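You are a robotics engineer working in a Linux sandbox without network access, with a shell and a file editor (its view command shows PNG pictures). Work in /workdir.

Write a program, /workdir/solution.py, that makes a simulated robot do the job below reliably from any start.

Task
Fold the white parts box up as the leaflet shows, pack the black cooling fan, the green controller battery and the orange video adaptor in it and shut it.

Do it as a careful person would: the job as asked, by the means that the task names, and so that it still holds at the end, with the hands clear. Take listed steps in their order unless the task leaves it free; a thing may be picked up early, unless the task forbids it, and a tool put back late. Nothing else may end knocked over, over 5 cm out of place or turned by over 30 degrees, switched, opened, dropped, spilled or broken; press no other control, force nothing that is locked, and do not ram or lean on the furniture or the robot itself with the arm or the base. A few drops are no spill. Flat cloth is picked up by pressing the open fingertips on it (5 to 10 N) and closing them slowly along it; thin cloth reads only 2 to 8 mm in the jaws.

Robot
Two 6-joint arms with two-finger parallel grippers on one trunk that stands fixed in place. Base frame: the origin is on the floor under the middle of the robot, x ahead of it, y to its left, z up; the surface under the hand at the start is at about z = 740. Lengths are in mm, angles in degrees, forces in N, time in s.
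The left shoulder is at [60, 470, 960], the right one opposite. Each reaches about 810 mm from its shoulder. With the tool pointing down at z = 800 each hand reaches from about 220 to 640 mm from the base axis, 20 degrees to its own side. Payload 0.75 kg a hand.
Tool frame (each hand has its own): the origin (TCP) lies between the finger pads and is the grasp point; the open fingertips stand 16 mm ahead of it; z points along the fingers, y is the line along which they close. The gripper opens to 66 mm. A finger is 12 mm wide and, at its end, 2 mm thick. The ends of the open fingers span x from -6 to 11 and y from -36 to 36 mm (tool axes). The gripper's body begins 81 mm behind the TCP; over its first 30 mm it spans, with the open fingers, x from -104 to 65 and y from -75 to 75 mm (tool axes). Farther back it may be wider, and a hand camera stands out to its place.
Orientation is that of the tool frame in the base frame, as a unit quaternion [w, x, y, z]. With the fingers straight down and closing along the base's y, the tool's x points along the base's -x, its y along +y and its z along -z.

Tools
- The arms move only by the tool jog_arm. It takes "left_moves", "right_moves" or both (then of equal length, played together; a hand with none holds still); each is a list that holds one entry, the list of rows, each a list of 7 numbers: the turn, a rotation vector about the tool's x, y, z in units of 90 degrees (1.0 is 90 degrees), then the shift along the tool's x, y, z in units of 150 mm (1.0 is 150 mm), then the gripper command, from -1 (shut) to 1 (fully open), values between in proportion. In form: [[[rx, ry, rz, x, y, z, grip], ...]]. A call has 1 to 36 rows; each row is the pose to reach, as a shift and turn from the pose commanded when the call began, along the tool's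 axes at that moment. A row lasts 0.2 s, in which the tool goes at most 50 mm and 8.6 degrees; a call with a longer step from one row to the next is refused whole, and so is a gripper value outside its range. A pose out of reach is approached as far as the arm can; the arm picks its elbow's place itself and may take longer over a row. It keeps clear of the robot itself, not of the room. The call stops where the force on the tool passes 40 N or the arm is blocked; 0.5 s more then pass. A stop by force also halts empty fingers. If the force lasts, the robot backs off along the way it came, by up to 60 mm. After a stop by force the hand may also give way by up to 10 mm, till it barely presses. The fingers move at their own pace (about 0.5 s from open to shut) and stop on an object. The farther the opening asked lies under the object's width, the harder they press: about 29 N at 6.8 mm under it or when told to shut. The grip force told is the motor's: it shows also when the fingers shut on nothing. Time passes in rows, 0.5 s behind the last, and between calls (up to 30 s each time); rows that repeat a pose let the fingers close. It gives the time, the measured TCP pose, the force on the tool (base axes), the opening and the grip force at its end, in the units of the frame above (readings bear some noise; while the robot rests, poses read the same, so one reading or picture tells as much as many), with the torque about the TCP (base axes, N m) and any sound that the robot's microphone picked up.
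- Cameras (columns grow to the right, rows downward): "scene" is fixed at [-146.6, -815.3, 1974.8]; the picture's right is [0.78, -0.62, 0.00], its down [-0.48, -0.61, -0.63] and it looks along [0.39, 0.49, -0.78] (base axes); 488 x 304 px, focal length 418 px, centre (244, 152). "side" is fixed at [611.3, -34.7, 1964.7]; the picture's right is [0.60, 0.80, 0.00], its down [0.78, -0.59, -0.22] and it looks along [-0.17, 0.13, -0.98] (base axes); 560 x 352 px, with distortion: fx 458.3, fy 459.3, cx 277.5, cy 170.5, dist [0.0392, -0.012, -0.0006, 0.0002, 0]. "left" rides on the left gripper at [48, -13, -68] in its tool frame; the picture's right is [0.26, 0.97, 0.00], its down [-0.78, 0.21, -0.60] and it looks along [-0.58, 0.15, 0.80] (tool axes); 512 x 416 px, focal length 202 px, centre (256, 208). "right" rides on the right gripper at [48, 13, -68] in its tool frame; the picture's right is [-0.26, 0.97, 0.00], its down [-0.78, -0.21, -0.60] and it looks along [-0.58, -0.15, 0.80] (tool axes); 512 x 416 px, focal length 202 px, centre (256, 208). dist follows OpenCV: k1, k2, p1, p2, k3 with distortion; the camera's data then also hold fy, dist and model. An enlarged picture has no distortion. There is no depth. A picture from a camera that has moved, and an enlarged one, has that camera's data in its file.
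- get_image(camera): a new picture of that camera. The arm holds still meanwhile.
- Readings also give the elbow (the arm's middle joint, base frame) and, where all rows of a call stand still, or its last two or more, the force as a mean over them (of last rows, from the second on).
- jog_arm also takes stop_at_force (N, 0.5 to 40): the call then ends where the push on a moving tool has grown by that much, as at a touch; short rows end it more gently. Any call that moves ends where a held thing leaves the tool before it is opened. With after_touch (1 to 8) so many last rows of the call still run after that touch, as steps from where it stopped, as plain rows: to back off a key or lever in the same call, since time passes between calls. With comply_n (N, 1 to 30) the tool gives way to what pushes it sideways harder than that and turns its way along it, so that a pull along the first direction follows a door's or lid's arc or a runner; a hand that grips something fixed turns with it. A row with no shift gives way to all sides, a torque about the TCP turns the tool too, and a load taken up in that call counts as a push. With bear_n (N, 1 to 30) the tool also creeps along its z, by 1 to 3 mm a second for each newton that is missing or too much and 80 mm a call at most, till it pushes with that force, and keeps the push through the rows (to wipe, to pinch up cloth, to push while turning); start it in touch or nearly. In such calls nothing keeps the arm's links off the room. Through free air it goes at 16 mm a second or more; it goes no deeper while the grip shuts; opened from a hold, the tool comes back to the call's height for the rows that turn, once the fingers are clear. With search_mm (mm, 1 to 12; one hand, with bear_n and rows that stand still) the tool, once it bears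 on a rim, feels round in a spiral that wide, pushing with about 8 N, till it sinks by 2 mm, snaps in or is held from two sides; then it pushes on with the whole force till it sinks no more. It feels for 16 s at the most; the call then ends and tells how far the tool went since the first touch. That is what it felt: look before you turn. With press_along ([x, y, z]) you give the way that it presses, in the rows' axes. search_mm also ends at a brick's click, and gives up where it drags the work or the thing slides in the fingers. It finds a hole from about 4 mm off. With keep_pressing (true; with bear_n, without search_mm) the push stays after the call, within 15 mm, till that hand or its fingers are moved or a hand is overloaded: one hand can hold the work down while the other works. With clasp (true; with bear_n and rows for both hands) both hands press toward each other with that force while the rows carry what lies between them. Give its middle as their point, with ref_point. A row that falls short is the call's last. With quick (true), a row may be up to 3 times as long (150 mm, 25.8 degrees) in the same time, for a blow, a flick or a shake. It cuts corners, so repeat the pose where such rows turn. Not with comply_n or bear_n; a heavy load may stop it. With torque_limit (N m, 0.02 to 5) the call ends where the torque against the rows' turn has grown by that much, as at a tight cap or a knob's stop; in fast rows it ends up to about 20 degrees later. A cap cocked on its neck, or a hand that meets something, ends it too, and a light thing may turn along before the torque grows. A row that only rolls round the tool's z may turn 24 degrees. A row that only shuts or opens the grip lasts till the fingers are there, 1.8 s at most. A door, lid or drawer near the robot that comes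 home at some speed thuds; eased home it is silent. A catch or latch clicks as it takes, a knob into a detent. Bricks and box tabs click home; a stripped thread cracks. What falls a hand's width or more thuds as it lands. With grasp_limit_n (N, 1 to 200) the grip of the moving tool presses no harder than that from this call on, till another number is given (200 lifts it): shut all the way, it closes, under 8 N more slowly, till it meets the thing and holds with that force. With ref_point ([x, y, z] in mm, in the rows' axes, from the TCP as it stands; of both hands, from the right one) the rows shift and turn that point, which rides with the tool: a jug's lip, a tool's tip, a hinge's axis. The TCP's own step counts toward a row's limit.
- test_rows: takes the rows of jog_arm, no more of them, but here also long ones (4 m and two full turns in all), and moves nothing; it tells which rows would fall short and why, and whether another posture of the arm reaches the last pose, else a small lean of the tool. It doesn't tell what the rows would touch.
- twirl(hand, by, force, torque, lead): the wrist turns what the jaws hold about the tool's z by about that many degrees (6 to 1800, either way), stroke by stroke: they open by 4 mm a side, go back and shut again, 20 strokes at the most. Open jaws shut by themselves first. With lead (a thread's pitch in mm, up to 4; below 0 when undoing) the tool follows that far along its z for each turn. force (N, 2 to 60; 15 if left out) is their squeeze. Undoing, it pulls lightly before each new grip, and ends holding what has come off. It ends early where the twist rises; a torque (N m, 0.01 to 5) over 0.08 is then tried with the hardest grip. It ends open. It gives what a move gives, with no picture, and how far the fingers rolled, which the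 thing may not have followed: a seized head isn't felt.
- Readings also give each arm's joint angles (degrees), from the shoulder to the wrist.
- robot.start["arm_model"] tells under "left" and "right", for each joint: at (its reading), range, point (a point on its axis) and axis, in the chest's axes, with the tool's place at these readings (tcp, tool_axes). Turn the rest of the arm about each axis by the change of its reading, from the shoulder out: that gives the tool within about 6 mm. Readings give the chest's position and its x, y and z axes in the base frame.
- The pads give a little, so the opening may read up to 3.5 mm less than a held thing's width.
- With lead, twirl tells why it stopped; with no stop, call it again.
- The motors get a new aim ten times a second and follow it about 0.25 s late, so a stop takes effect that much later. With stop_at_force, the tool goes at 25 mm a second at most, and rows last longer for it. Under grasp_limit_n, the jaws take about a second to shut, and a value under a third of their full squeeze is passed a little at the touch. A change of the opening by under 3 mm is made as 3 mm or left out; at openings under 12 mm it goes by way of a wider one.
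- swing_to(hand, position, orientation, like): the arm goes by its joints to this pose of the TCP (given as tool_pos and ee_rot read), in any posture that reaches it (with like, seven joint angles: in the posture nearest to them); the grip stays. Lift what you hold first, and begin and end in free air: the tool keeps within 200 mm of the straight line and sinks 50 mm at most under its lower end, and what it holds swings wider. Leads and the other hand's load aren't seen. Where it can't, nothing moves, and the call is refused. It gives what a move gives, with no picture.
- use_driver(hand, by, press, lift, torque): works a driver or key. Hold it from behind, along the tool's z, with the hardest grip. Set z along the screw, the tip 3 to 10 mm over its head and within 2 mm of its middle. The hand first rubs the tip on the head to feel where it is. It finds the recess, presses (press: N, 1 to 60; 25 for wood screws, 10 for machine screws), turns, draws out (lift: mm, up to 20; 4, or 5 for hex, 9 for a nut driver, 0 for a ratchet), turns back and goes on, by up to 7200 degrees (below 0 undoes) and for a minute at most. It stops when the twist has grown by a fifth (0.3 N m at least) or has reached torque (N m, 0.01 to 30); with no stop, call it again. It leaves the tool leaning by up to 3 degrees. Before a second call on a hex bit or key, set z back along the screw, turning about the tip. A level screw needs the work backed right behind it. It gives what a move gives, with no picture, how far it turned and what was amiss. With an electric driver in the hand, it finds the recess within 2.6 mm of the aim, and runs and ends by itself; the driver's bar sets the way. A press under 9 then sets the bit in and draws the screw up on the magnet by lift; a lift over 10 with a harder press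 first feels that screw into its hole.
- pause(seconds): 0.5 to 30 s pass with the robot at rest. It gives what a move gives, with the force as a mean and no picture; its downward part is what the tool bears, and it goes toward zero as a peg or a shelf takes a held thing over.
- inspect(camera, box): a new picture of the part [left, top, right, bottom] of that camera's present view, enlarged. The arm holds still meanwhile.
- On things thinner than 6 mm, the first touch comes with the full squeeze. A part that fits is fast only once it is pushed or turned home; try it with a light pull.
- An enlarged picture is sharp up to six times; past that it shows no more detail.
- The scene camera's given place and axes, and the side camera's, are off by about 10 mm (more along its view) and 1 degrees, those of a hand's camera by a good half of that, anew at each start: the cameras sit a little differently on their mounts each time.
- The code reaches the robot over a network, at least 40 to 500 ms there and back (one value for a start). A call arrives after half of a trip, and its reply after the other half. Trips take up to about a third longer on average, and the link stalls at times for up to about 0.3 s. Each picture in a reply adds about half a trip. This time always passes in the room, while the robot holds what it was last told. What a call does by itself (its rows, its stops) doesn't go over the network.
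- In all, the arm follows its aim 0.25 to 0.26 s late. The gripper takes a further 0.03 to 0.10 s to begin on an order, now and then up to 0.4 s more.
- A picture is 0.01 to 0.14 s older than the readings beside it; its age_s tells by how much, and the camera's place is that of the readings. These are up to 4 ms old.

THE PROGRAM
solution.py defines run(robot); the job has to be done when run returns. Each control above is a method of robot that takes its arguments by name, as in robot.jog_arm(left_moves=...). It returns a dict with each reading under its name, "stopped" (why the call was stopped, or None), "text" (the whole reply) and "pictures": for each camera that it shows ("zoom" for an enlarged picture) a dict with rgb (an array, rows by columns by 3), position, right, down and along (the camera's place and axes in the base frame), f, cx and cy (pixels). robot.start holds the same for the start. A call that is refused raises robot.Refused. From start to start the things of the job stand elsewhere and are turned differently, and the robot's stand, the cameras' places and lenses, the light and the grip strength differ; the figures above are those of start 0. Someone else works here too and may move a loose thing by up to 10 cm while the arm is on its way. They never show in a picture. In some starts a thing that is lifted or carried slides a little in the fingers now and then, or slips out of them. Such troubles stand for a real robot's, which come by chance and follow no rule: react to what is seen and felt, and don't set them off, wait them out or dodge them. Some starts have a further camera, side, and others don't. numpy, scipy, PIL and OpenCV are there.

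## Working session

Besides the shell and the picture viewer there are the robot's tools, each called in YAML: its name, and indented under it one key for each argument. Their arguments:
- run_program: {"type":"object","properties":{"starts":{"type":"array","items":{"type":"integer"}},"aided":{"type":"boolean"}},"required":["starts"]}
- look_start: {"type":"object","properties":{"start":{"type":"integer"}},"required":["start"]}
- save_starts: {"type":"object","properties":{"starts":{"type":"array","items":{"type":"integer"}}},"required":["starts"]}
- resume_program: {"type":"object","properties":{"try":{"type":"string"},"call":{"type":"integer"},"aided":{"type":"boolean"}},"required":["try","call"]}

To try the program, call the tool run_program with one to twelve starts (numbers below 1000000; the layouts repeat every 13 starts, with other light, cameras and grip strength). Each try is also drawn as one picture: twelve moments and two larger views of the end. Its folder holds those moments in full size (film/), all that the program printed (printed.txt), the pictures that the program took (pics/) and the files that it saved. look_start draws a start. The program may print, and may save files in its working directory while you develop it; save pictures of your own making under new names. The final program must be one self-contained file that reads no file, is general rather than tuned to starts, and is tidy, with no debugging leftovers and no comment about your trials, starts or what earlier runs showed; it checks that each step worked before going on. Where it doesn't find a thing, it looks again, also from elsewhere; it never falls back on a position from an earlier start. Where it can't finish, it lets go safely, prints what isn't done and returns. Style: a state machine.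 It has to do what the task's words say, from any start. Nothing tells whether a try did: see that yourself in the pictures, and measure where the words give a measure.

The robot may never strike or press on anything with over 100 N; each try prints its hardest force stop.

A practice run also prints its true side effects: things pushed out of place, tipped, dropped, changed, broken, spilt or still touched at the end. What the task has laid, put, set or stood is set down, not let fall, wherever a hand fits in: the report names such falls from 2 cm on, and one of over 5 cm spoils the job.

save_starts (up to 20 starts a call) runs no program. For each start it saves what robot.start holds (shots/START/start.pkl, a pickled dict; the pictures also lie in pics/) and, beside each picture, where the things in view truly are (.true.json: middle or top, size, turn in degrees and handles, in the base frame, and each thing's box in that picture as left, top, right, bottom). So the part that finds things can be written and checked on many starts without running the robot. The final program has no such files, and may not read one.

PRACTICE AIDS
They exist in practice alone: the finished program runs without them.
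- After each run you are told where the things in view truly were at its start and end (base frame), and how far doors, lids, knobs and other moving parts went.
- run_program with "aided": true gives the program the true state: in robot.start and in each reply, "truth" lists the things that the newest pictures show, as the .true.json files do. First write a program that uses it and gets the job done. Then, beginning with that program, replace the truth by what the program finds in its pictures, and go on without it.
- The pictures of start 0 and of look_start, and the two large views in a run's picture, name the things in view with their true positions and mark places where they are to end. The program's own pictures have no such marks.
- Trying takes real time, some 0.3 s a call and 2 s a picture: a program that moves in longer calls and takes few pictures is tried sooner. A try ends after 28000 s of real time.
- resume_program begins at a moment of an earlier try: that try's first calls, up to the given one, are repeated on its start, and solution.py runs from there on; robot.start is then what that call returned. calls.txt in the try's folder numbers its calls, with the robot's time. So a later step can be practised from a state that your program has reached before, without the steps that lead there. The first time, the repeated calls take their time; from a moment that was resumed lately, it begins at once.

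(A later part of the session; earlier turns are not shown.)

View /workdir/tmp/ov.png

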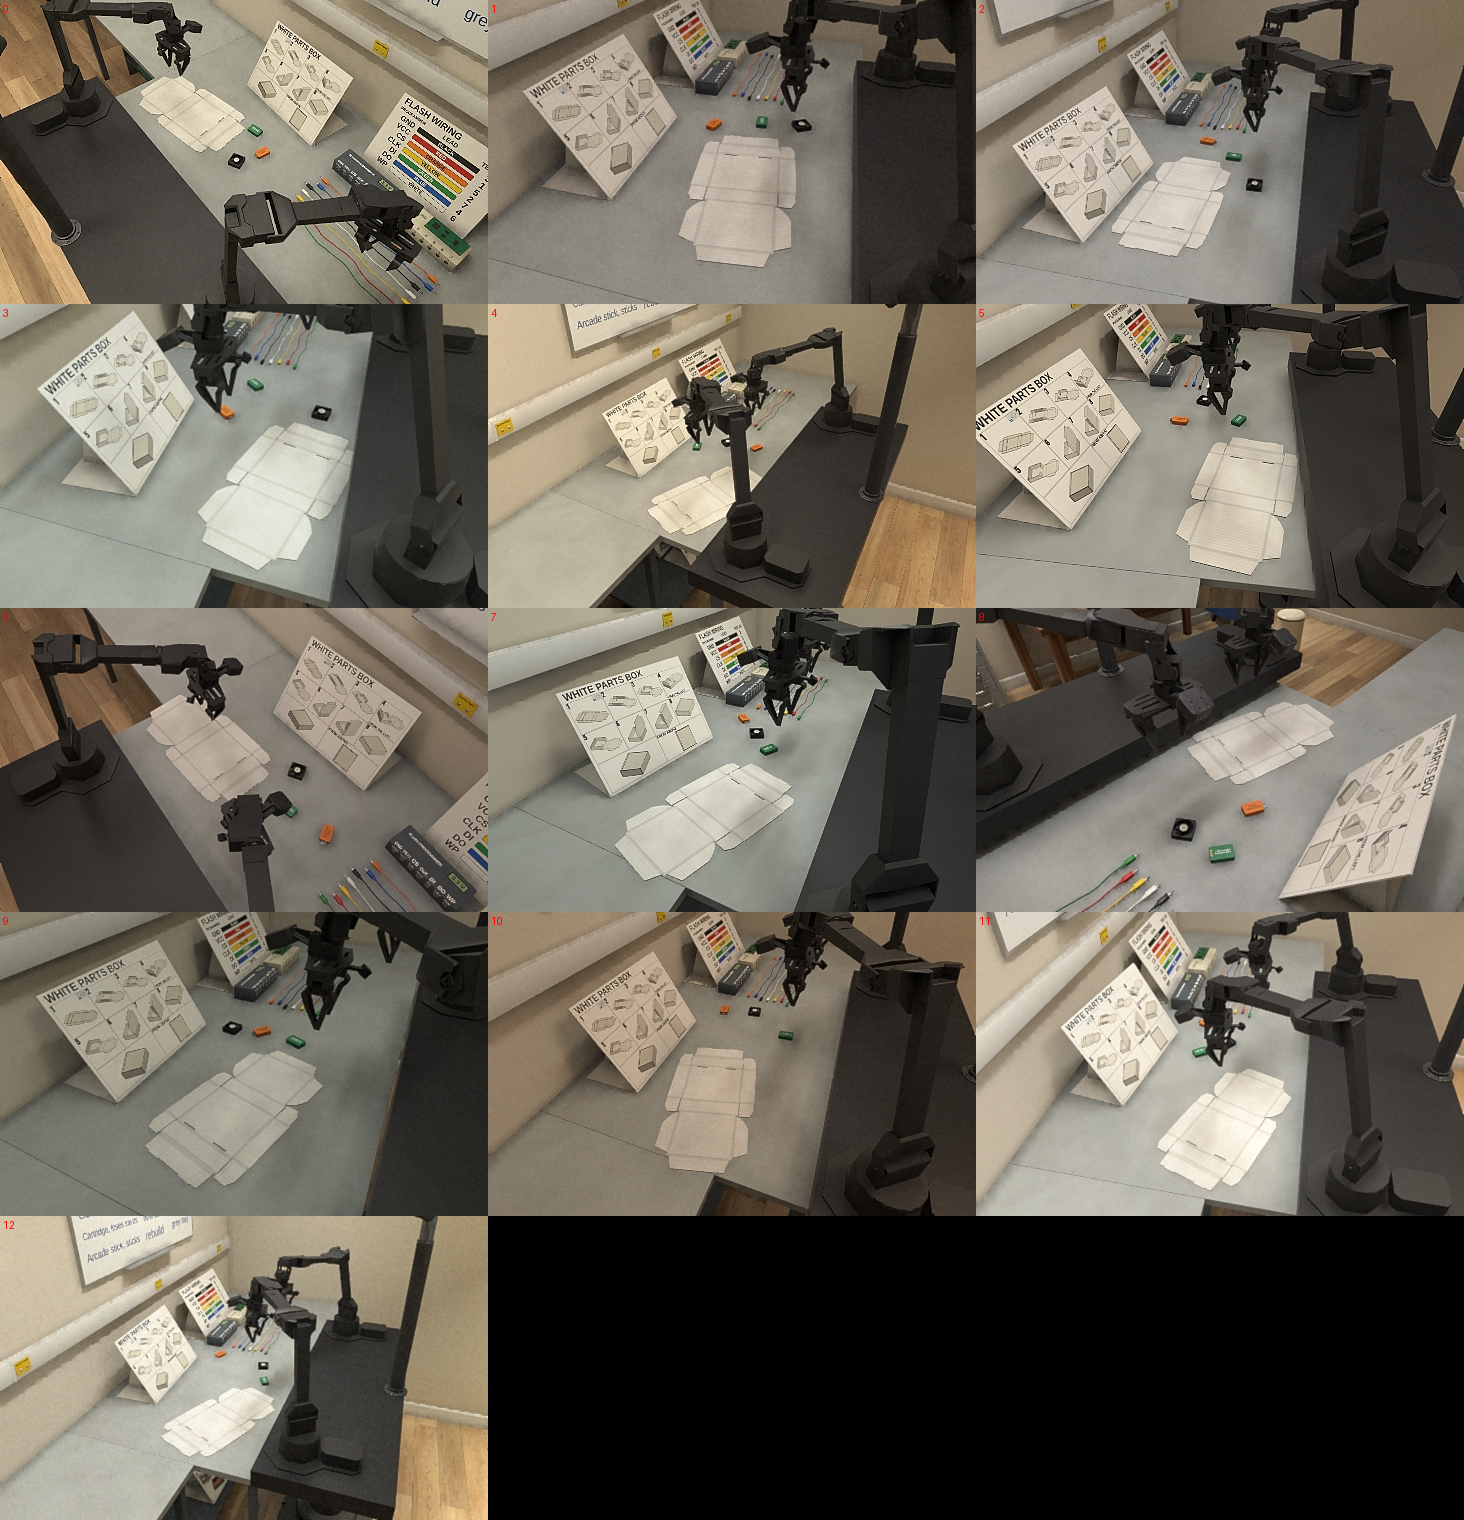

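```bash
cd /workdir; cat > solution.py <<'E'
import numpy as np, cv2
from PIL import Image
def run(robot):
    r=robot.inspect(camera='scene',box=[60,40,230,190])
    for b in ([70,80,150,135],[130,55,210,110],[85,110,165,165],[145,85,225,140],[105,135,200,190]):
        r=robot.inspect(camera='scene',box=b)
    r=robot.inspect(camera='scene',box=[120,145,320,280])
    r=robot.inspect(camera='scene',box=[220,150,310,215])
E
```

```text
(no output)
```

run_program:
  starts: [7]

```text
start 7: the program ran to its end; ended at 3 s after 8 calls; force stops 0; side effects: none; picture: runs/003_start7/film.png
truly, at the start (base frame, mm): white parts box middle [442.0, 172.0, 741.0], turned -20.0 degrees; black cooling fan middle [515.0, -194.0, 748.0], turned -61.0 degrees; white parts box inside top [442.0, 173.0, 743.0], turned -20.0 degrees; green controller battery middle [436.0, -111.0, 748.0], turned 60.0 degrees; orange video adaptor middle [602.0, -276.0, 748.0], turned 136.0 degrees; white parts box left front ear middle [304.0, 113.0, 741.0], turned to -0.0 degrees (shut 90.0, open 0.0); white parts box left side middle [339.0, 209.0, 741.0], turned to 0.0 degrees (shut 90.0, open 0.0); white parts box front wall middle [408.0, 78.0, 741.0], turned to -0.0 degrees (shut 90.0, open 0.0); white parts box wall top middle [399.0, 54.0, 741.0], turned to 0.0 degrees (shut 90.0, open 0.0); white parts box inner wall middle [390.0, 30.0, 741.0], turned to 0.0 degrees (shut 90.0, open 0.0); green test plug middle [415.0, -388.0, 745.0], turned 90.0 degrees; white parts box left back ear middle [373.0, 302.0, 741.0], turned to 0.0 degrees (shut 90.0, open 0.0); white parts box right front ear middle [509.0, 39.0, 741.0], turned to -0.0 degrees (shut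 90.0, open 0.0); white parts box back wall middle [476.0, 265.0, 741.0], turned to -0.0 degrees (shut 90.0, open 0.0); red test plug middle [445.0, -412.0, 745.0], turned 90.0 degrees; white parts box right side middle [544.0, 134.0, 741.0], turned to 0.0 degrees (shut 90.0, open 0.0)
truly, at the end (base frame, mm): white parts box middle [442.0, 172.0, 741.0], turned -20.0 degrees; black cooling fan middle [515.0, -194.0, 748.0], turned -61.0 degrees; white parts box inside top [442.0, 173.0, 743.0], turned -20.0 degrees; green controller battery middle [436.0, -111.0, 748.0], turned 60.0 degrees; orange video adaptor middle [602.0, -276.0, 748.0], turned 136.0 degrees; white parts box left front ear middle [304.0, 113.0, 741.0], turned to -0.0 degrees (shut 90.0, open 0.0); white parts box left side middle [339.0, 209.0, 741.0], turned to 0.0 degrees (shut 90.0, open 0.0); white parts box front wall middle [408.0, 78.0, 741.0], turned to -0.0 degrees (shut 90.0, open 0.0); white parts box wall top middle [399.0, 54.0, 741.0], turned to 0.0 degrees (shut 90.0, open 0.0); white parts box inner wall middle [390.0, 30.0, 741.0], turned to 0.0 degrees (shut 90.0, open 0.0); green test plug middle [415.0, -388.0, 745.0], turned 90.0 degrees; white parts box left back ear middle [373.0, 302.0, 741.0], turned to 0.0 degrees (shut 90.0, open 0.0); white parts box right front ear middle [509.0, 39.0, 741.0], turned to -0.0 degrees (shut 90.0, open 0.0); white parts box back wall middle [476.0, 265.0, 741.0], turned to -0.0 degrees (shut 90.0, open 0.0); red test plug middle [445.0, -412.0, 745.0], turned 90.0 degrees; white parts box right side middle [544.0, 134.0, 741.0], turned to 0.0 degrees (shut 90.0, open 0.0)
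truly, parts that move: white parts box left front ear turns from 90 (shut) to 0 (open) degrees: -0 at the start, -0 to -0 on the way, -0 at the end; white parts box left side turns from 90 (shut) to 0 (open) degrees: 0 at the start, 0 to 0 on the way, 0 at the end; white parts box front wall turns from 90 (shut) to 0 (open) degrees: -0 at the start, -0 to -0 on the way, -0 at the end; white parts box wall top turns from 90 (shut) to 0 (open) degrees: 0 at the start, 0 to 0 on the way, 0 at the end; white parts box inner wall turns from 90 (shut) to 0 (open) degrees: 0 at the start, 0 to 0 on the way, 0 at the end; white parts box left back ear turns from 90 (shut) to 0 (open) degrees: 0 at the start, 0 to 0 on the way, 0 at the end; white parts box right front ear turns from 90 (shut) to 0 (open) degrees: -0 at the start, -0 to -0 on the way, -0 at the end; white parts box back wall turns from 90 (shut) to 0 (open) degrees: -0 at the start, -0 to -0 on the way, -0 at the end
```

```bash
cd /workdir; cat > tmp/mont.py <<'E'
import sys
from PIL import Image, ImageDraw
out=sys.argv[1]; cols=int(sys.argv[2]); fs=sys.argv[3:]
ims=[Image.open(f).convert('RGB') for f in fs]
W=max(i.width for i in ims); H=max(i.height for i in ims)
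M=Image.new('RGB',(W*cols,H*((len(ims)+cols-1)//cols)))
for k,(i,f) in enumerate(zip(ims,fs)):
    ImageDraw.Draw(i).text((3,3),f.split('/')[-1],fill='red'); M.paste(i,(W*(k%cols),H*(k//cols)))
M.save(out)
E
python3 tmp/mont.py tmp/m.png 3 runs/003_start7/pics/00[1-8]_zoom.png
```

```text
(no output)
```

View /workdir/tmp/m.png

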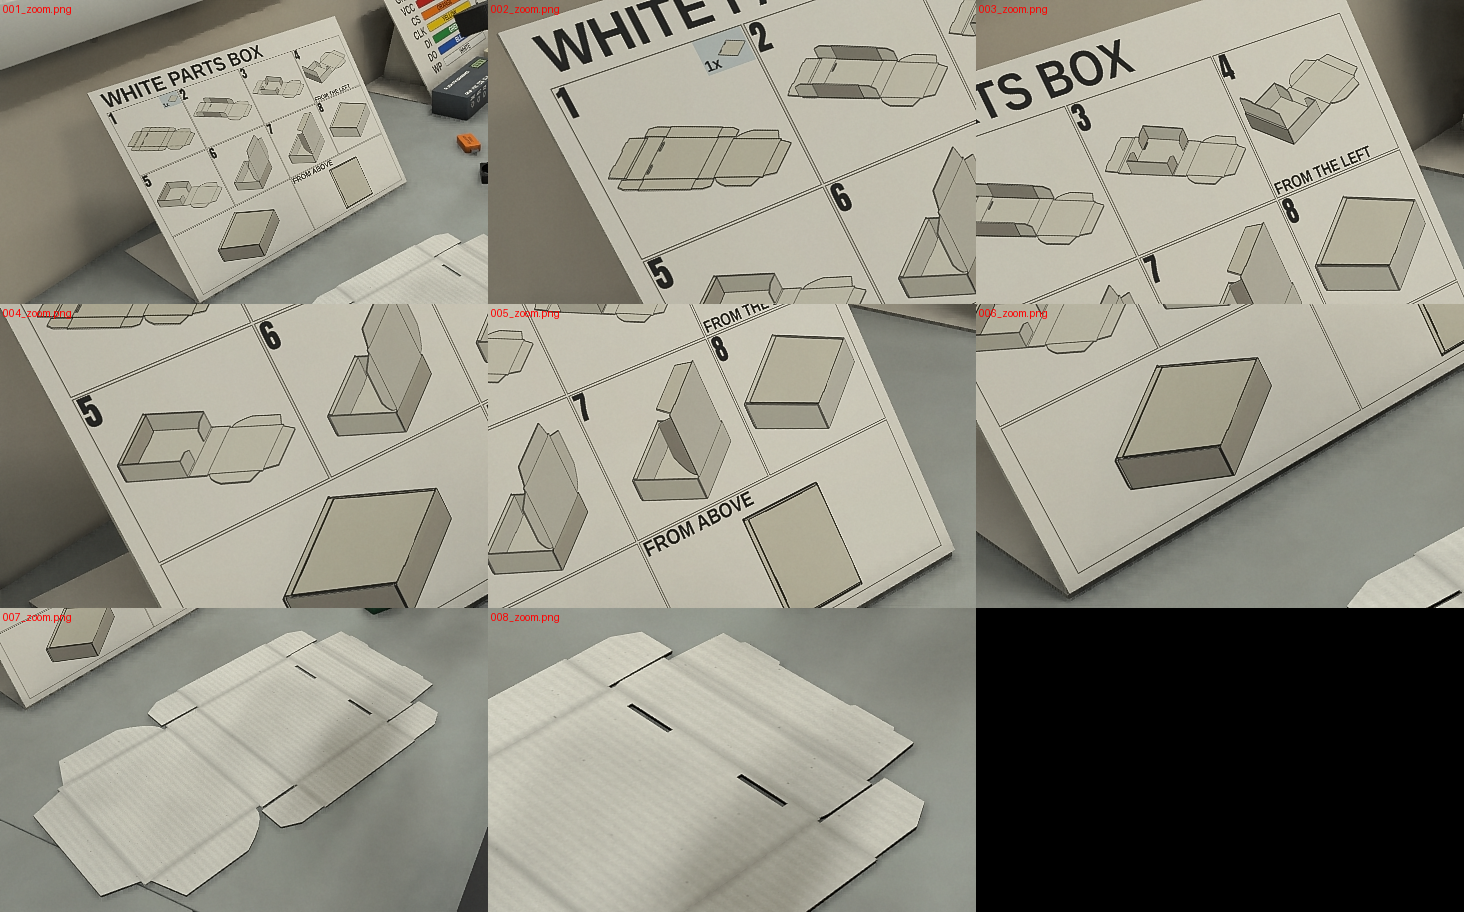

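```bash
cd /workdir; cat > tmp/geo.py <<'E'
import json,glob,numpy as np,collections
D=collections.defaultdict(list)
for s in range(13):
    T={}
    for f in glob.glob(f'shots/{s}/pics/*.true.json'):
        for t in json.load(open(f))['things']: T[t['name']]=t
    b=T['white parts box']; c=np.array(b['centre'][:2]); a=np.radians(b['yaw'])
    R=np.array([[np.cos(a),np.sin(a)],[-np.sin(a),np.cos(a)]])
    for n,t in T.items():
        if 'pivot' in t:
            D[n+' c'].append(R@(np.array(t['centre'][:2])-c)); D[n+' p'].append(R@(np.array(t['pivot'][:2])-c))
            if 'handles' in t: D[n+' h'].append(R@(np.array(t['handles'][0][:2])-c))
for n in sorted(D): print(n[16:],len(D[n]),np.round(np.mean(D[n],0),1))
print(json.load(open('shots/0/pics/000_side.true.json'))['things'][0])
E
python3 tmp/geo.py; pip list 2>/dev/null | head -30; which gcc g++ cc
cat > solution.py <<'E'
import numpy as np, time
def show(tag,r):
    print(tag, 'pics',list(r.get('pictures',{})), 'truth' in r, r.get('stopped')); print(r['text'])
def run(robot):
    t=time.time()
    show('zero',robot.jog_arm(left_moves=[[[0,0,0,0,0,0,1]]])); print(time.time()-t); t=time.time()
    show('down',robot.jog_arm(left_moves=[[[0,0,0,0,0,k/10,1] for k in range(1,8)]])); print(time.time()-t); t=time.time()
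    show('pause',robot.pause(seconds=10)); print(time.time()-t); t=time.time()
    r=robot.test_rows(left_moves=[[[0,0,0,-4,0,0,1]]]); print(r)
    show('swing',robot.swing_to(hand='left',position=[300,250,820],orientation=[0,0,1,0])); print(time.time()-t); t=time.time()
    show('touch',robot.jog_arm(left_moves=[[[0,0,0,0,0,k/30,-1] for k in range(1,20)]],stop_at_force=6)); print(time.time()-t); t=time.time()
    show('zero',robot.jog_arm(left_moves=[[[0,0,0,0,0,0,-1]]])); print(time.time()-t); t=time.time()
    r=robot.inspect(camera='scene',box=[300,100,420,220]); print(time.time()-t); t=time.time()
    r=robot.get_image(camera='left'); print(time.time()-t); t=time.time()
    print(list(r))
E
```

```text
back wall c 13 [-0.  99.2]
back wall p 13 [ 0.  76.6]
front wall c 12 [  0.2 -99.6]
front wall p 12 [  0.  -76.7]
inner wall c 8 [ 1.000e-01 -1.508e+02]
inner wall h 8 [   0.2 -164.5]
inner wall p 8 [ 1.000e-01 -1.284e+02]
left back ear c 10 [-109.1   98.4]
left back ear h 10 [-99.7 117.4]
left back ear p 10 [-109.9   73.1]
left front ear c 8 [-109.2 -101.9]
left front ear h 8 [-100.  -124.2]
left front ear p 8 [-109.8  -73.3]
left lid wing c 7 [-99.2 196. ]
left lid wing h 7 [-111.  206.]
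left lid wing p 7 [-82.2 192.9]
left side c 10 [-1.094e+02 -1.000e-01]
left side p 10 [-86.5  -0.2]
lid c 9 [-1.000e-01  1.935e+02]
lid flap c 6 [-1.000e-01  2.829e+02]
lid flap h 6 [-2.000e-01  2.935e+02]
lid flap p 6 [1.000e-01 2.648e+02]
lid p 9 [  0.  121.7]
right back ear c 11 [109.   98.8]
right back ear h 11 [104.5 117.6]
right back ear p 11 [109.7  73.3]
right front ear c 7 [ 109.2 -101.5]
right front ear h 7 [ 105.1 -123.6]
right front ear p 7 [110.1 -73. ]
right lid wing c 6 [ 98.5 196.7]
right lid wing h 6 [110.6 206.5]
right lid wing p 6 [ 81.4 193.7]
right side c 12 [109.2  -0.2]
right side p 12 [86.6 -0. ]
wall top c 10 [ 1.000e-01 -1.252e+02]
wall top p 10 [-1.000e-01 -1.217e+02]
{'name': 'white parts box', 'centre': [420.0, 224.0, 741.0], 'size': [173.0, 153.0, 3.0], 'yaw': 10.0, 'tilt': 0, 'foot_top_z': [740.0, 743.0], 'box': [272, 113, 357, 194]}which: no gcc in (/usr/local/sbin:/usr/local/bin:/usr/sbin:/usr/bin:/sbin:/bin)
which: no g++ in (/usr/local/sbin:/usr/local/bin:/usr/sbin:/usr/bin:/sbin:/bin)
which: no cc in (/usr/local/sbin:/usr/local/bin:/usr/sbin:/usr/bin:/sbin:/bin)
```

run_program:
  starts: [1]
  aided: true

```text
start 1: the program ran to its end; ended at 21 s after 9 calls; force stops 0; side effects: none; picture: runs/004_start1/film.png
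truly, at the start (base frame, mm): white parts box middle [445.0, 85.0, 741.0], turned 8.0 degrees; black cooling fan middle [330.0, -191.0, 748.0], turned -58.0 degrees; white parts box inside top [445.0, 86.0, 743.0], turned 8.0 degrees; green controller battery middle [455.0, -177.0, 748.0], turned 96.0 degrees; orange video adaptor middle [597.0, -122.0, 748.0], turned -104.0 degrees; white parts box left side middle [337.0, 69.0, 741.0], turned to 0.0 degrees (shut 90.0, open 0.0); white parts box left back ear middle [323.0, 167.0, 741.0], turned to 0.0 degrees (shut 90.0, open 0.0); white parts box left front ear middle [351.0, -32.0, 741.0], turned to -0.0 degrees (shut 90.0, open 0.0); white parts box back wall middle [431.0, 183.0, 741.0], turned to -0.0 degrees (shut 90.0, open 0.0); white parts box front wall middle [459.0, -14.0, 741.0], turned to -0.0 degrees (shut 90.0, open 0.0); white parts box wall top middle [463.0, -39.0, 741.0], turned to -0.0 degrees (shut 90.0, open 0.0); white parts box left lid wing middle [319.0, 265.0, 741.0], turned to 0.0 degrees (shut 90.0, open 0.0); white parts box inner wall middle [466.0, -65.0, 741.0], turned to 0.0 degrees (shut 90.0, open 0.0); white parts box lid middle [418.0, 276.0, 741.0], turned to 0.0 degrees (shut 90.0, open 0.0); white parts box right side middle [553.0, 100.0, 741.0], turned to 0.0 degrees (shut 90.0, open 0.0); white parts box right back ear middle [539.0, 198.0, 741.0], turned to 0.0 degrees (shut 90.0, open 0.0)
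truly, at the end (base frame, mm): white parts box middle [445.0, 85.0, 741.0], turned 8.0 degrees; black cooling fan middle [330.0, -191.0, 748.0], turned -58.0 degrees; white parts box inside top [445.0, 86.0, 743.0], turned 8.0 degrees; green controller battery middle [455.0, -177.0, 748.0], turned 96.0 degrees; orange video adaptor middle [597.0, -122.0, 748.0], turned -104.0 degrees; white parts box left lid wing middle [319.0, 265.0, 741.0], turned to 0.0 degrees (shut 90.0, open 0.0); white parts box left back ear middle [323.0, 167.0, 741.0], turned to 0.0 degrees (shut 90.0, open 0.0); white parts box lid middle [418.0, 276.0, 741.0], turned to 0.0 degrees (shut 90.0, open 0.0); white parts box back wall middle [431.0, 183.0, 741.0], turned to -0.0 degrees (shut 90.0, open 0.0); white parts box lid flap middle [405.0, 365.0, 741.0], turned to 0.0 degrees (shut 90.0, open 0.0); white parts box left side middle [337.0, 69.0, 741.0], turned to 0.0 degrees (shut 90.0, open 0.0); white parts box right lid wing middle [515.0, 293.0, 741.0], turned to 0.0 degrees (shut 90.0, open 0.0); white parts box right back ear middle [539.0, 198.0, 741.0], turned to 0.0 degrees (shut 90.0, open 0.0); white parts box left front ear middle [351.0, -32.0, 741.0], turned to -0.0 degrees (shut 90.0, open 0.0); white parts box right side middle [553.0, 100.0, 741.0], turned to 0.0 degrees (shut 90.0, open 0.0); white parts box front wall middle [459.0, -14.0, 741.0], turned to -0.0 degrees (shut 90.0, open 0.0)
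truly, parts that move: white parts box left side turns from 90 (shut) to 0 (open) degrees: 0 at the start, 0 to 0 on the way, 0 at the end; white parts box left back ear turns from 90 (shut) to 0 (open) degrees: 0 at the start, 0 to 0 on the way, 0 at the end; white parts box left front ear turns from 90 (shut) to 0 (open) degrees: -0 at the start, -0 to -0 on the way, -0 at the end; white parts box back wall turns from 90 (shut) to 0 (open) degrees: -0 at the start, -0 to -0 on the way, -0 at the end; white parts box front wall turns from 90 (shut) to 0 (open) degrees: -0 at the start, -0 to -0 on the way, -0 at the end; white parts box wall top turns from 90 (shut) to 0 (open) degrees: -0 at the start, -0 to -0 on the way, -0 at the end; white parts box left lid wing turns from 90 (shut) to 0 (open) degrees: 0 at the start, 0 to 0 on the way, 0 at the end; white parts box inner wall turns from 90 (shut) to 0 (open) degrees: 0 at the start, 0 to 0 on the way, 0 at the end
_elbow: [154.9, 383.1, 1237.2]
right_tool_pos: [354.4, -219.7, 1044.8]
right_ee_rot: [-0.006, -0.001, 1.0, -0.003]
right_force: [-0.2, -0.7, -1.4]
right_torque: [-0.02, -0.02, 0.04]
right_opening: 66.1
right_grasp_force: 0.1
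right_joint angles: [40.2, 5.7, 0.0, 85.9, 0.2, 89.2, 40.1]
right_elbow: [128.1, -411.9, 1253.0]
chest position: [0.2, 0.1, 960.1]
chest axes: [[1.0, 0.0, 0.0], [0.0, 1.0, 0.0], [0.0, 0.0, 1.0]]
2.1350722312927246
touch pics [] True stopped in row 15 (left hand): the force on the tool changed by as much as was asked; the commanded pose now lies on the row's line, as far along as the tool got
time_s: 19.2
left_tool_pos: [298.4, 251.5, 756.6]
left_ee_rot: [-0.005, 0.003, 1.0, 0.004]
left_force: [-0.5, 1.6, -0.2]
left_torque: [-0.19, -0.25, -0.09]
left_opening: 0.0
left_grasp_force: 22.9
left_joint angles: [42.4, 22.9, 0.0, 126.1, 0.2, 31.9, 42.0]
left_elbow: [185.9, 354.0, 1213.0]
right_tool_pos: [354.5, -219.7, 1044.8]
right_ee_rot: [-0.006, -0.001, 1.0, -0.003]
right_force: [-0.2, 0.0, -0.9]
right_torque: [-0.01, -0.02, -0.02]
right_opening: 66.1
right_grasp_force: 0.2
right_joint angles: [40.2, 5.7, 0.0, 85.9, 0.2, 89.2, 40.1]
right_elbow: [128.1, -411.9, 1253.0]
left joints allow a turn about the tool's z of: [210.0, -130.0]
chest position: [0.2, 0.1, 960.1]
chest axes: [[1.0, 0.0, 0.0], [0.0, 1.0, 0.0], [0.0, 0.0, 1.0]]
stopped in row 15 (left hand): the force on the tool changed by as much as was asked; the commanded pose now lies on the row's line, as far along as the tool got
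2.865963935852051
zero pics [] True None
time_s: 20.1
left_tool_pos: [298.4, 251.6, 756.6]
left_ee_rot: [-0.005, 0.003, 1.0, 0.004]
left_force: [0.8, -0.5, -0.3]
left_mean force: [-0.12, -0.2, -0.54]
left_torque: [-0.08, -0.13, -0.03]
left_opening: 0.0
left_grasp_force: 22.7
left_joint angles: [42.4, 22.9, 0.0, 126.1, 0.2, 31.9, 42.0]
left_elbow: [185.9, 354.0, 1213.0]
right_tool_pos: [354.5, -219.7, 1044.8]
right_ee_rot: [-0.006, -0.001, 1.0, -0.003]
right_force: [-0.4, -0.8, -0.3]
right_mean force: [0.08, -0.35, -0.35]
right_torque: [-0.04, -0.03, -0.03]
right_opening: 66.1
right_grasp_force: 0.1
right_joint angles: [40.2, 5.7, 0.0, 85.8, 0.2, 89.2, 40.1]
right_elbow: [128.1, -411.9, 1253.0]
left joints allow a turn about the tool's z of: [210.0, -130.0]
chest position: [0.2, 0.1, 960.1]
chest axes: [[1.0, 0.0, 0.0], [0.0, 1.0, 0.0], [0.0, 0.0, 1.0]]
1.0133233070373535
0.7439439296722412
0.7620205879211426
['stopped', 'text', 'taken', 'truth', 'pictures']
```

```bash
cd /workdir; grep -v "^right\|^chest\|elbow" runs/004_start1/printed.txt | head -70; python3 tmp/mont.py tmp/m.png 2 runs/004_start1/pics/00[1-9]*.png; ls runs/004_start1/pics; python3 -c "
import importlib.util as u
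print([m for m in ['numba','mujoco','torch','skimage','matplotlib','sklearn'] if u.find_spec(m)])"
```

```text
zero pics [] True None
time_s: 0.9
left_tool_pos: [341.6, 88.1, 970.3]
left_ee_rot: [-0.005, 0.002, 1.0, 0.006]
left_force: [-3.8, 4.5, -1.9]
left_mean force: [-3.35, 4.65, -1.98]
left_torque: [-0.3, -0.07, 0.0]
left_opening: 66.1
left_grasp_force: 0.1
left_joint angles: [53.6, 24.8, 0.0, 72.3, 0.0, 83.8, 53.4]
left joints allow a turn about the tool's z of: [220.0, -120.0]
0.9234492778778076
down pics [] True None
time_s: 3.0
left_tool_pos: [341.1, 88.1, 870.3]
left_ee_rot: [-0.003, 0.002, 1.0, 0.003]
left_force: [0.7, -1.2, 4.1]
left_torque: [0.15, 0.24, 0.05]
left_opening: 66.1
left_grasp_force: 0.1
left_joint angles: [53.6, 29.8, 0.0, 83.8, 0.0, 66.8, 53.4]
left joints allow a turn about the tool's z of: [220.0, -120.0]
2.2297842502593994
pause pics [] True None
time_s: 13.6
left_tool_pos: [340.8, 88.8, 868.1]
left_ee_rot: [-0.003, 0.002, 1.0, 0.004]
left_force: [-0.4, 1.5, 3.3]
left_mean force: [-0.71, 0.9, 2.78]
left_torque: [0.06, 0.14, 0.01]
left_opening: 66.1
left_grasp_force: 0.0
left_joint angles: [53.6, 30.0, 0.0, 84.0, 0.0, 66.7, 53.4]
7.302699089050293
{'stopped': None, 'text': 'left hand would fall short: row 1 (row 1: joint 2 at its end (1 is at the shoulder); short by 426.0 mm and 0.0 degrees; no clear posture reaches the last pose from here)', 'left hand would fall short': 'row 1 (row 1: joint 2 at its end (1 is at the shoulder); short by 426.0 mm and 0.0 degrees; no clear posture reaches the last pose from here)', 'truth': [{'name': 'white parts box', 'centre': [445.0, 85.0, 741.0], 'size': [173.0, 153.0, 3.0], 'yaw': 8.0, 'tilt': 0, 'foot_top_z': [740.0, 743.0]}, {'name': 'black cooling fan', 'centre': [330.0, -191.0, 748.0], 'size': [50.0,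 50.0, 16.0], 'yaw': -58.0, 'tilt': 0, 'foot_top_z': [740.0, 756.0]}, {'name': 'white parts box inside', 'top': [445.0, 86.0, 743.0], 'size': [146.0, 116.0], 'yaw': 8.0}, {'name': 'green controller battery', 'centre': [455.0, -177.0, 748.0], 'size': [54.0, 34.0, 16.0], 'yaw': 96.0, 'tilt': 0, 'foot_top_z': [740.0, 756.0]}, {'name': 'orange video adaptor', 'centre': [597.0, -122.0, 748.0], 'size': [61.0, 32.0, 16.0], 'yaw': -104.0, 'tilt': 0, 'foot_top_z': [740.0, 756.0]}, {'name': 'white parts box left side', 'centre': [337.0, 69.0, 741.0], 'moves': 'turns', 'axis': [-0.14, 0.99, 0.0], 'pivot': [359.0, 72.0, 741.0], 'now': 0.0, 'shut_open': [90.0, 0.0]}, {'name': 'white parts box left back ear', 'centre': [323.0, 167.0, 741.0], 'handles': [[330.0, 187.0, 741.0]], 'moves': 'turns', 'axis': [0.99, 0.14, 0.0], 'pivot': [326.0, 142.0, 741.0], 'now': 0.0, 'shut_open': [90.0, 0.0]}, {'name': 'white parts box left front ear', 'centre': [351.0, -32.0, 741.0], 'handles': [[364.0, -52.0, 741.0]], 'moves': 'turns', 'axis': [-0.99, -0.14, 0.0], 'pivot': [347.0, -3.0, 741.0], 'now': -0.0, 'shut_open': [90.0, 0.0]}, {'name': 'white parts box back wall', 'centre': [431.0, 183.0, 741.0], 'moves': 'turns', 'axis': [0.99, 0.14, 0.0], 'pivot': [434.0, 160.0, 741.0], 'now': -0.0, 'shut_open': [90.0, 0.0]}, {'name': 'white parts box front wall', 'centre': [459.0, -14.0, 741.0], 'moves': 'turns', 'axis': [-0.99, -0.14, 0.0], 'pivot': [456.0, 9.0, 741.0], 'now': -0.0, 'shut_open': [90.0, 0.0]}, {'name': 'white parts box wall top', 'centre': [463.0, -39.0, 741.0], 'moves': 'turns', 'axis': [-0.99, -0.14, 0.0], 'pivot': [462.0, -36.0, 741.0], 'now': -0.0, 'shut_open': [90.0, 0.0]}, {'name': 'white parts box left lid wing', 'centre': [319.0, 265.0, 741.0], 'handles': [[306.0, 273.0, 741.0]], 'moves':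 'turns', 'axis': [-0.14, 0.99, 0.0], 'pivot': [336.0, 264.0, 741.0], 'now': 0.0, 'shut_open': [90.0, 0.0]}, {'name': 'white parts box inner wall', 'centre': [466.0, -65.0, 741.0], 'handles': [[468.0, -78.0, 741.0]], 'moves': 'turns', 'axis': [-0.99, -0.14, 0.0], 'pivot': [463.0, -43.0, 741.0], 'now': 0.0, 'shut_open': [90.0, 0.0]}, {'name': 'white parts box lid', 'centre': [418.0, 276.0, 741.0], 'moves': 'turns', 'axis': [0.99, 0.14, 0.0], 'pivot': [428.0, 205.0, 741.0], 'now': 0.0, 'shut_open': [90.0, 0.0]}, {'name': 'white parts box right side', 'centre': [553.0, 100.0, 741.0], 'moves': 'turns', 'axis': [0.14, -0.99, 0.0], 'pivot': [531.0, 97.0, 741.0], 'now': 0.0, 'shut_open': [90.0, 0.0]}, {'name': 'white parts box right back ear', 'centre': [539.0, 198.0, 741.0], 'handles': [[532.0, 216.0, 741.0]], 'moves': 'turns', 'axis': [0.99, 0.14, 0.0], 'pivot': [543.0, 173.0, 741.0], 'now': 0.0, 'shut_open': [90.0, 0.0]}], 'pictures': {}}
swing pics [] True None
time_s: 15.5
left_tool_pos: [296.7, 251.9, 812.4]
left_ee_rot: [-0.009, 0.001, 1.0, 0.008]
left_force: [7.0, -4.9, -3.9]
left_torque: [0.17, 0.23, 0.09]
left_opening: 66.1
left_grasp_force: 0.0
left_joint angles: [42.6, 13.6, 0.0, 125.0, 0.0, 42.7, 42.5]
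2.1350722312927246
touch pics [] True stopped in row 15 (left hand): the force on the tool changed by as much as was asked; the commanded pose now lies on the row's line, as far along as the tool got
time_s: 19.2
left_tool_pos: [298.4, 251.5, 756.6]
left_ee_rot: [-0.005, 0.003, 1.0, 0.004]
left_force: [-0.5, 1.6, -0.2]
left_torque: [-0.19, -0.25, -0.09]
left_opening: 0.0
left_grasp_force: 22.9
left_joint angles: [42.4, 22.9, 0.0, 126.1, 0.2, 31.9, 42.0]
left joints allow a turn about the tool's z of: [210.0, -130.0]
stopped in row 15 (left hand): the force on the tool changed by as much as was asked; the commanded pose now lies on the row's line, as far along as the tool got
2.865963935852051
zero pics [] True None
time_s: 20.1
left_tool_pos: [298.4, 251.6, 756.6]
left_ee_rot: [-0.005, 0.003, 1.0, 0.004]
left_force: [0.8, -0.5, -0.3]
left_mean force: [-0.12, -0.2, -0.54]
left_torque: [-0.08, -0.13, -0.03]
left_opening: 0.0
left_grasp_force: 22.7
left_joint angles: [42.4, 22.9, 0.0, 126.1, 0.2, 31.9, 42.0]
left joints allow a turn about the tool's z of: [210.0, -130.0]
1.0133233070373535
0.7439439296722412
000_left.json
000_left.png
000_right.json
000_right.png
000_scene.json
000_scene.png
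000_side.json
000_side.png
010_zoom.json
010_zoom.png
011_left.json
011_left.png
['mujoco']Traceback (most recent call last):
  File "/workdir/tmp/mont.py", line 4, in <module>
    ims=[Image.open(f).convert('RGB') for f in fs]
         ~~~~~~~~~~^^^
    fp = builtins.open(filename, "rb")
FileNotFoundError: [Errno 2] No such file or directory: 'runs/004_start1/pics/00[1-9]*.png'
```

View /workdir/tmp/m.png

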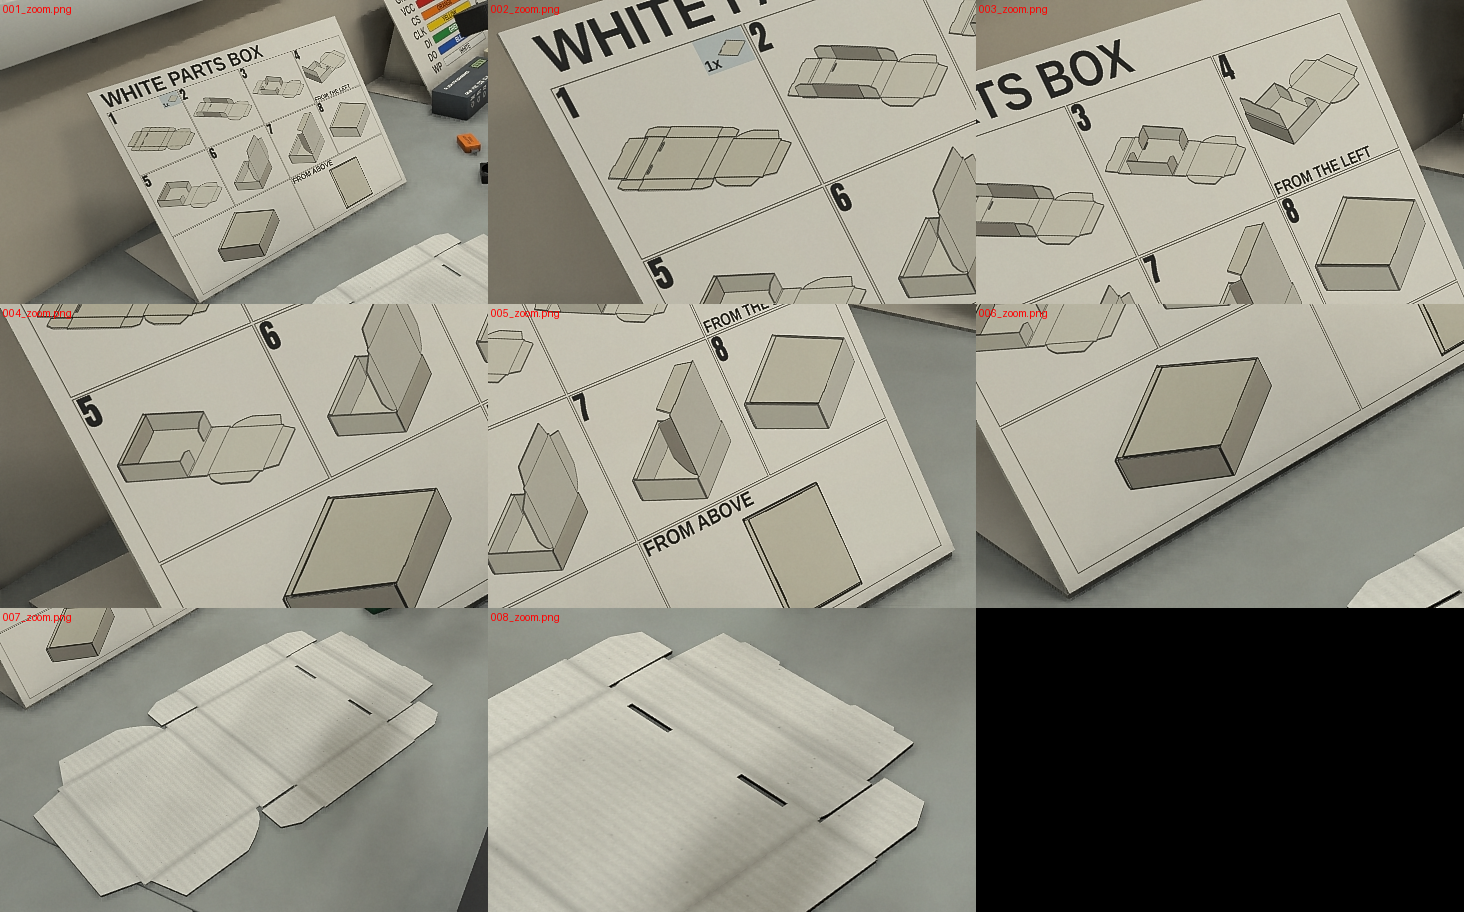

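```bash
cd /workdir; python3 tmp/mont.py tmp/m.png 2 runs/004_start1/pics/01*.png; cat runs/004_start1/calls.txt; python3 -c "
from PIL import Image; print(Image.open('runs/004_start1/film/05_'+__import__('os').listdir('runs/004_start1/film')[0][3:]).size if 0 else [Image.open('runs/004_start1/film/'+f).size for f in __import__('os').listdir('runs/004_start1/film')][:2])"
```

```text
1 0.9 s jog_arm
2 3.0 s jog_arm
3 13.6 s pause
4 13.8 s test_rows
5 15.5 s swing_to
6 19.2 s jog_arm
7 20.1 s jog_arm
8 20.2 s inspect
9 20.5 s get_image
[(640, 400), (640, 400)]
```

View /workdir/tmp/m.png

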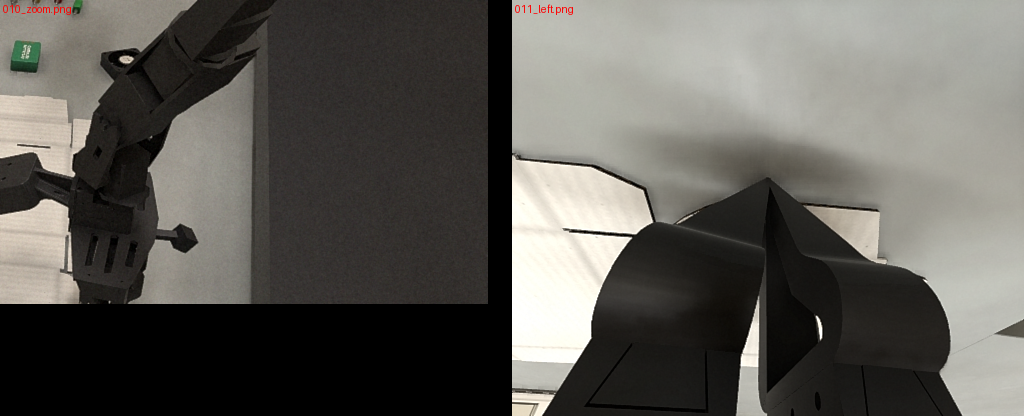

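```bash
mkdir -p /workdir/dev; cd /workdir; cat > dev/lib.py <<'E'
import numpy as np, cv2, time, pickle
from scipy.spatial.transform import Rotation as Rot
np.set_printoptions(precision=1,suppress=True,linewidth=200)
def unit(v):
    v=np.asarray(v,float); return v/np.linalg.norm(v)
def rot(axis,deg): return Rot.from_rotvec(unit(axis)*np.radians(deg)).as_matrix()
def rotvec(R): return np.degrees(Rot.from_matrix(R).as_rotvec())
def from_rotvec(v): return Rot.from_rotvec(np.radians(v)).as_matrix()
def from_quat(q): return Rot.from_quat([q[1],q[2],q[3],q[0]]).as_matrix()
def to_quat(R):
    q=Rot.from_matrix(R).as_quat(); return [float(q[3]),float(q[0]),float(q[1]),float(q[2])]
X,Y,Z=np.eye(3)
def frame(z,y):
    z=unit(z); y=unit(np.asarray(y,float)-z*np.dot(y,z)); return np.column_stack([np.cross(y,z),y,z])
TIP=np.array([0,0,16.])
class Arm:
    def __init__(s,name): s.name=name; s.g=66.
class Rig:
    def __init__(s,robot):
        s.robot=robot; s.L=Arm('left'); s.R=Arm('right'); s.arms=[s.L,s.R]; s.truth={}
        s.read(robot.start)
        for a in s.arms: a.cp,a.cR,a.g=a.p.copy(),a.R.copy(),float(np.clip(a.open,0,66))
    def read(s,r):
        s.last=r
        for t in r.get('truth',[]): s.truth[t['name'].replace('white parts box ','')]=t
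        s.seen=[t['name'].replace('white parts box ','') for t in r.get('truth',[])]
        if 'left_tool_pos' in r:
            s.t=r['time_s']
            for a in s.arms:
                n=a.name; a.p=np.array(r[n+'_tool_pos']); a.R=from_quat(r[n+'_ee_rot']); a.F=np.array(r.get(n+'_mean force',r[n+'_force']))
                a.T=np.array(r[n+'_torque']); a.open=r[n+'_opening']; a.q=np.array(r[n+'_joint angles']); a.gf=r[n+'_grasp_force']
        return r
    def line(s,a,keys,speed=150,turn=40,ref=TIP):
        """keys: (point, R, g) of the ref point"""
        R0,g0=a.cR,a.g; p0=a.cp+R0@ref; out=[]
        for p,R,g in keys:
            p=p0 if p is None else np.asarray(p,float); R=R0 if R is None else R; g=g0 if g is None else g
            w=rotvec(R0.T@R); n=int(max(1,np.ceil(max(np.linalg.norm(p-p0)/speed,np.linalg.norm(w)/turn)/0.2-1e-6)))
            for k in range(1,n+1):
                Rk=R0@from_rotvec(w*k/n); out.append((p0+(p-p0)*k/n-Rk@ref,Rk,g0+(g-g0)*k/n))
            p0,R0,g0=p,R,g
        return out
    def play(s,paths,**o):
        n=max(len(v) for v in paths.values())
        paths={a:v+[v[-1]]*(n-len(v)) for a,v in paths.items()}
        for i in range(0,n,36):
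            kw={}
            for a,v in paths.items():
                kw[a.name+'_moves']=[[[*map(float,rotvec(a.cR.T@R)/90),*map(float,a.cR.T@(p-a.cp)/150),float(np.clip(g/33-1,-1,1))] for p,R,g in v[i:i+36]]]
            r=s.read(s.robot.jog_arm(**kw,**o))
            for a,v in paths.items():
                seg=v[i:i+36]
                if r['stopped'] or 'bear_n' in o or 'comply_n' in o:
                    pts=[(a.cp,a.cR,a.g)]+seg; best=None
                    for (p0,R0,g0),(p1,R1,g1) in zip(pts,pts[1:]):
                        d=p1-p0; t=np.clip((a.p-p0)@d/max(d@d,1e-9),0,1); e=np.linalg.norm(p0+t*d-a.p)
                        if best is None or e<best[0]: best=(e,p0+t*d,R0@from_rotvec(t*rotvec(R0.T@R1)),g1)
                    a.cp,a.cR,a.g=best[1:]
                else: a.cp,a.cR,a.g=seg[-1]
            if r['stopped']: break
        return r
    def go(s,a,p=None,R=None,g=None,speed=150,turn=40,ref=TIP,**o):
        return s.play({a:s.line(a,[(p,R,g)],speed,turn,ref)},**o)
    def path(s,a,keys,speed=150,turn=40,ref=TIP,**o):
        return s.play({a:s.line(a,keys,speed,turn,ref)},**o)
    def pic(s,cam): 
        r=s.read(s.robot.get_image(camera=cam)); return r['pictures'][cam]
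    def zoom(s,cam,box):
        r=s.read(s.robot.inspect(camera=cam,box=[int(b) for b in box])); return r['pictures']['zoom']
    def angles(s): return {k:t['now'] for k,t in s.truth.items() if 'now' in t and abs(t['now'])>0.5 and k in s.seen}
    def log(s,tag,a=None):
        b=s.truth.get('white parts box',{})
        m=f"{s.t:.0f}s {tag}: box {b.get('centre')} {b.get('yaw')} t{b.get('tilt')} {s.angles()}"
        if a: m+=f"\n     {a.name} tip {a.p+a.R@TIP} err {a.p+a.R@TIP-a.cp-a.cR@TIP} rot {rotvec(a.R@a.cR.T)} F {a.F} op {a.open} gf {a.gf}"
        if s.last.get('stopped'): m+=' STOP '+s.last['stopped'][:90]
        if s.last.get('sound') or 'sound' in s.last.get('text',''): m+=' SOUND '+str([l for l in s.last['text'].split('\n') if 'sound' in l])
        LOG.append(m); open('log.txt','a').write(m+'\n')
    def boxframe(s):
        b=s.truth['white parts box']; return np.array([*b['centre'][:2],740.]),rot(Z,b['yaw'])
LOG=[]
E
cat > dev/mk.sh <<'E'
#!/bin/bash
cd /workdir; cat "$@" > solution.py; python3 -m py_compile solution.py
E
chmod +x dev/mk.sh
cat > dev/e1.py <<'E'
def run(robot):
    g=Rig(robot); L,R=g.L,g.R
    D=frame(-Z,Y); rec=[]
    def snap(a):
        p=g.pic(a.name); rec.append(dict(pic=p,p=a.p,R=a.R,q=a.q,open=a.open,hand=a.name,truth=dict(g.truth)))
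    snap(L)
    for p,Rr in [((330,150,950),D),((380,120,880),rot(Y,-20)@D),((420,100,830),D),((400,200,850),rot(Z,-60)@D),((400,150,850),rot(X,-30)@D),((400,50,850),rot(X,20)@rot(Z,-30)@D),((320,250,880),rot(Z,60)@D)]:
        g.go(L,p,Rr); g.log('pose',L); snap(L)
    g.go(L,(300,420,1000),D)
    z=[g.zoom('side',[170,60,400,200]),g.pic('side')]
    # one hand looks at the other
    g.go(L,(400,60,880),rot(Z,0)@D)
    g.go(R,(380,-90,900),frame(rot(X,35)@-Z,-X)); g.log('r',R); g.pic('right')
    g.go(L,None,rot(Z,-90)@D); g.pic('right')
    g.go(L,g=0); g.go(L);g.pic('right')
    pickle.dump((rec,z),open('rec.pkl','wb'))
E
dev/mk.sh dev/lib.py dev/e1.py
```

```text
(no output)
```

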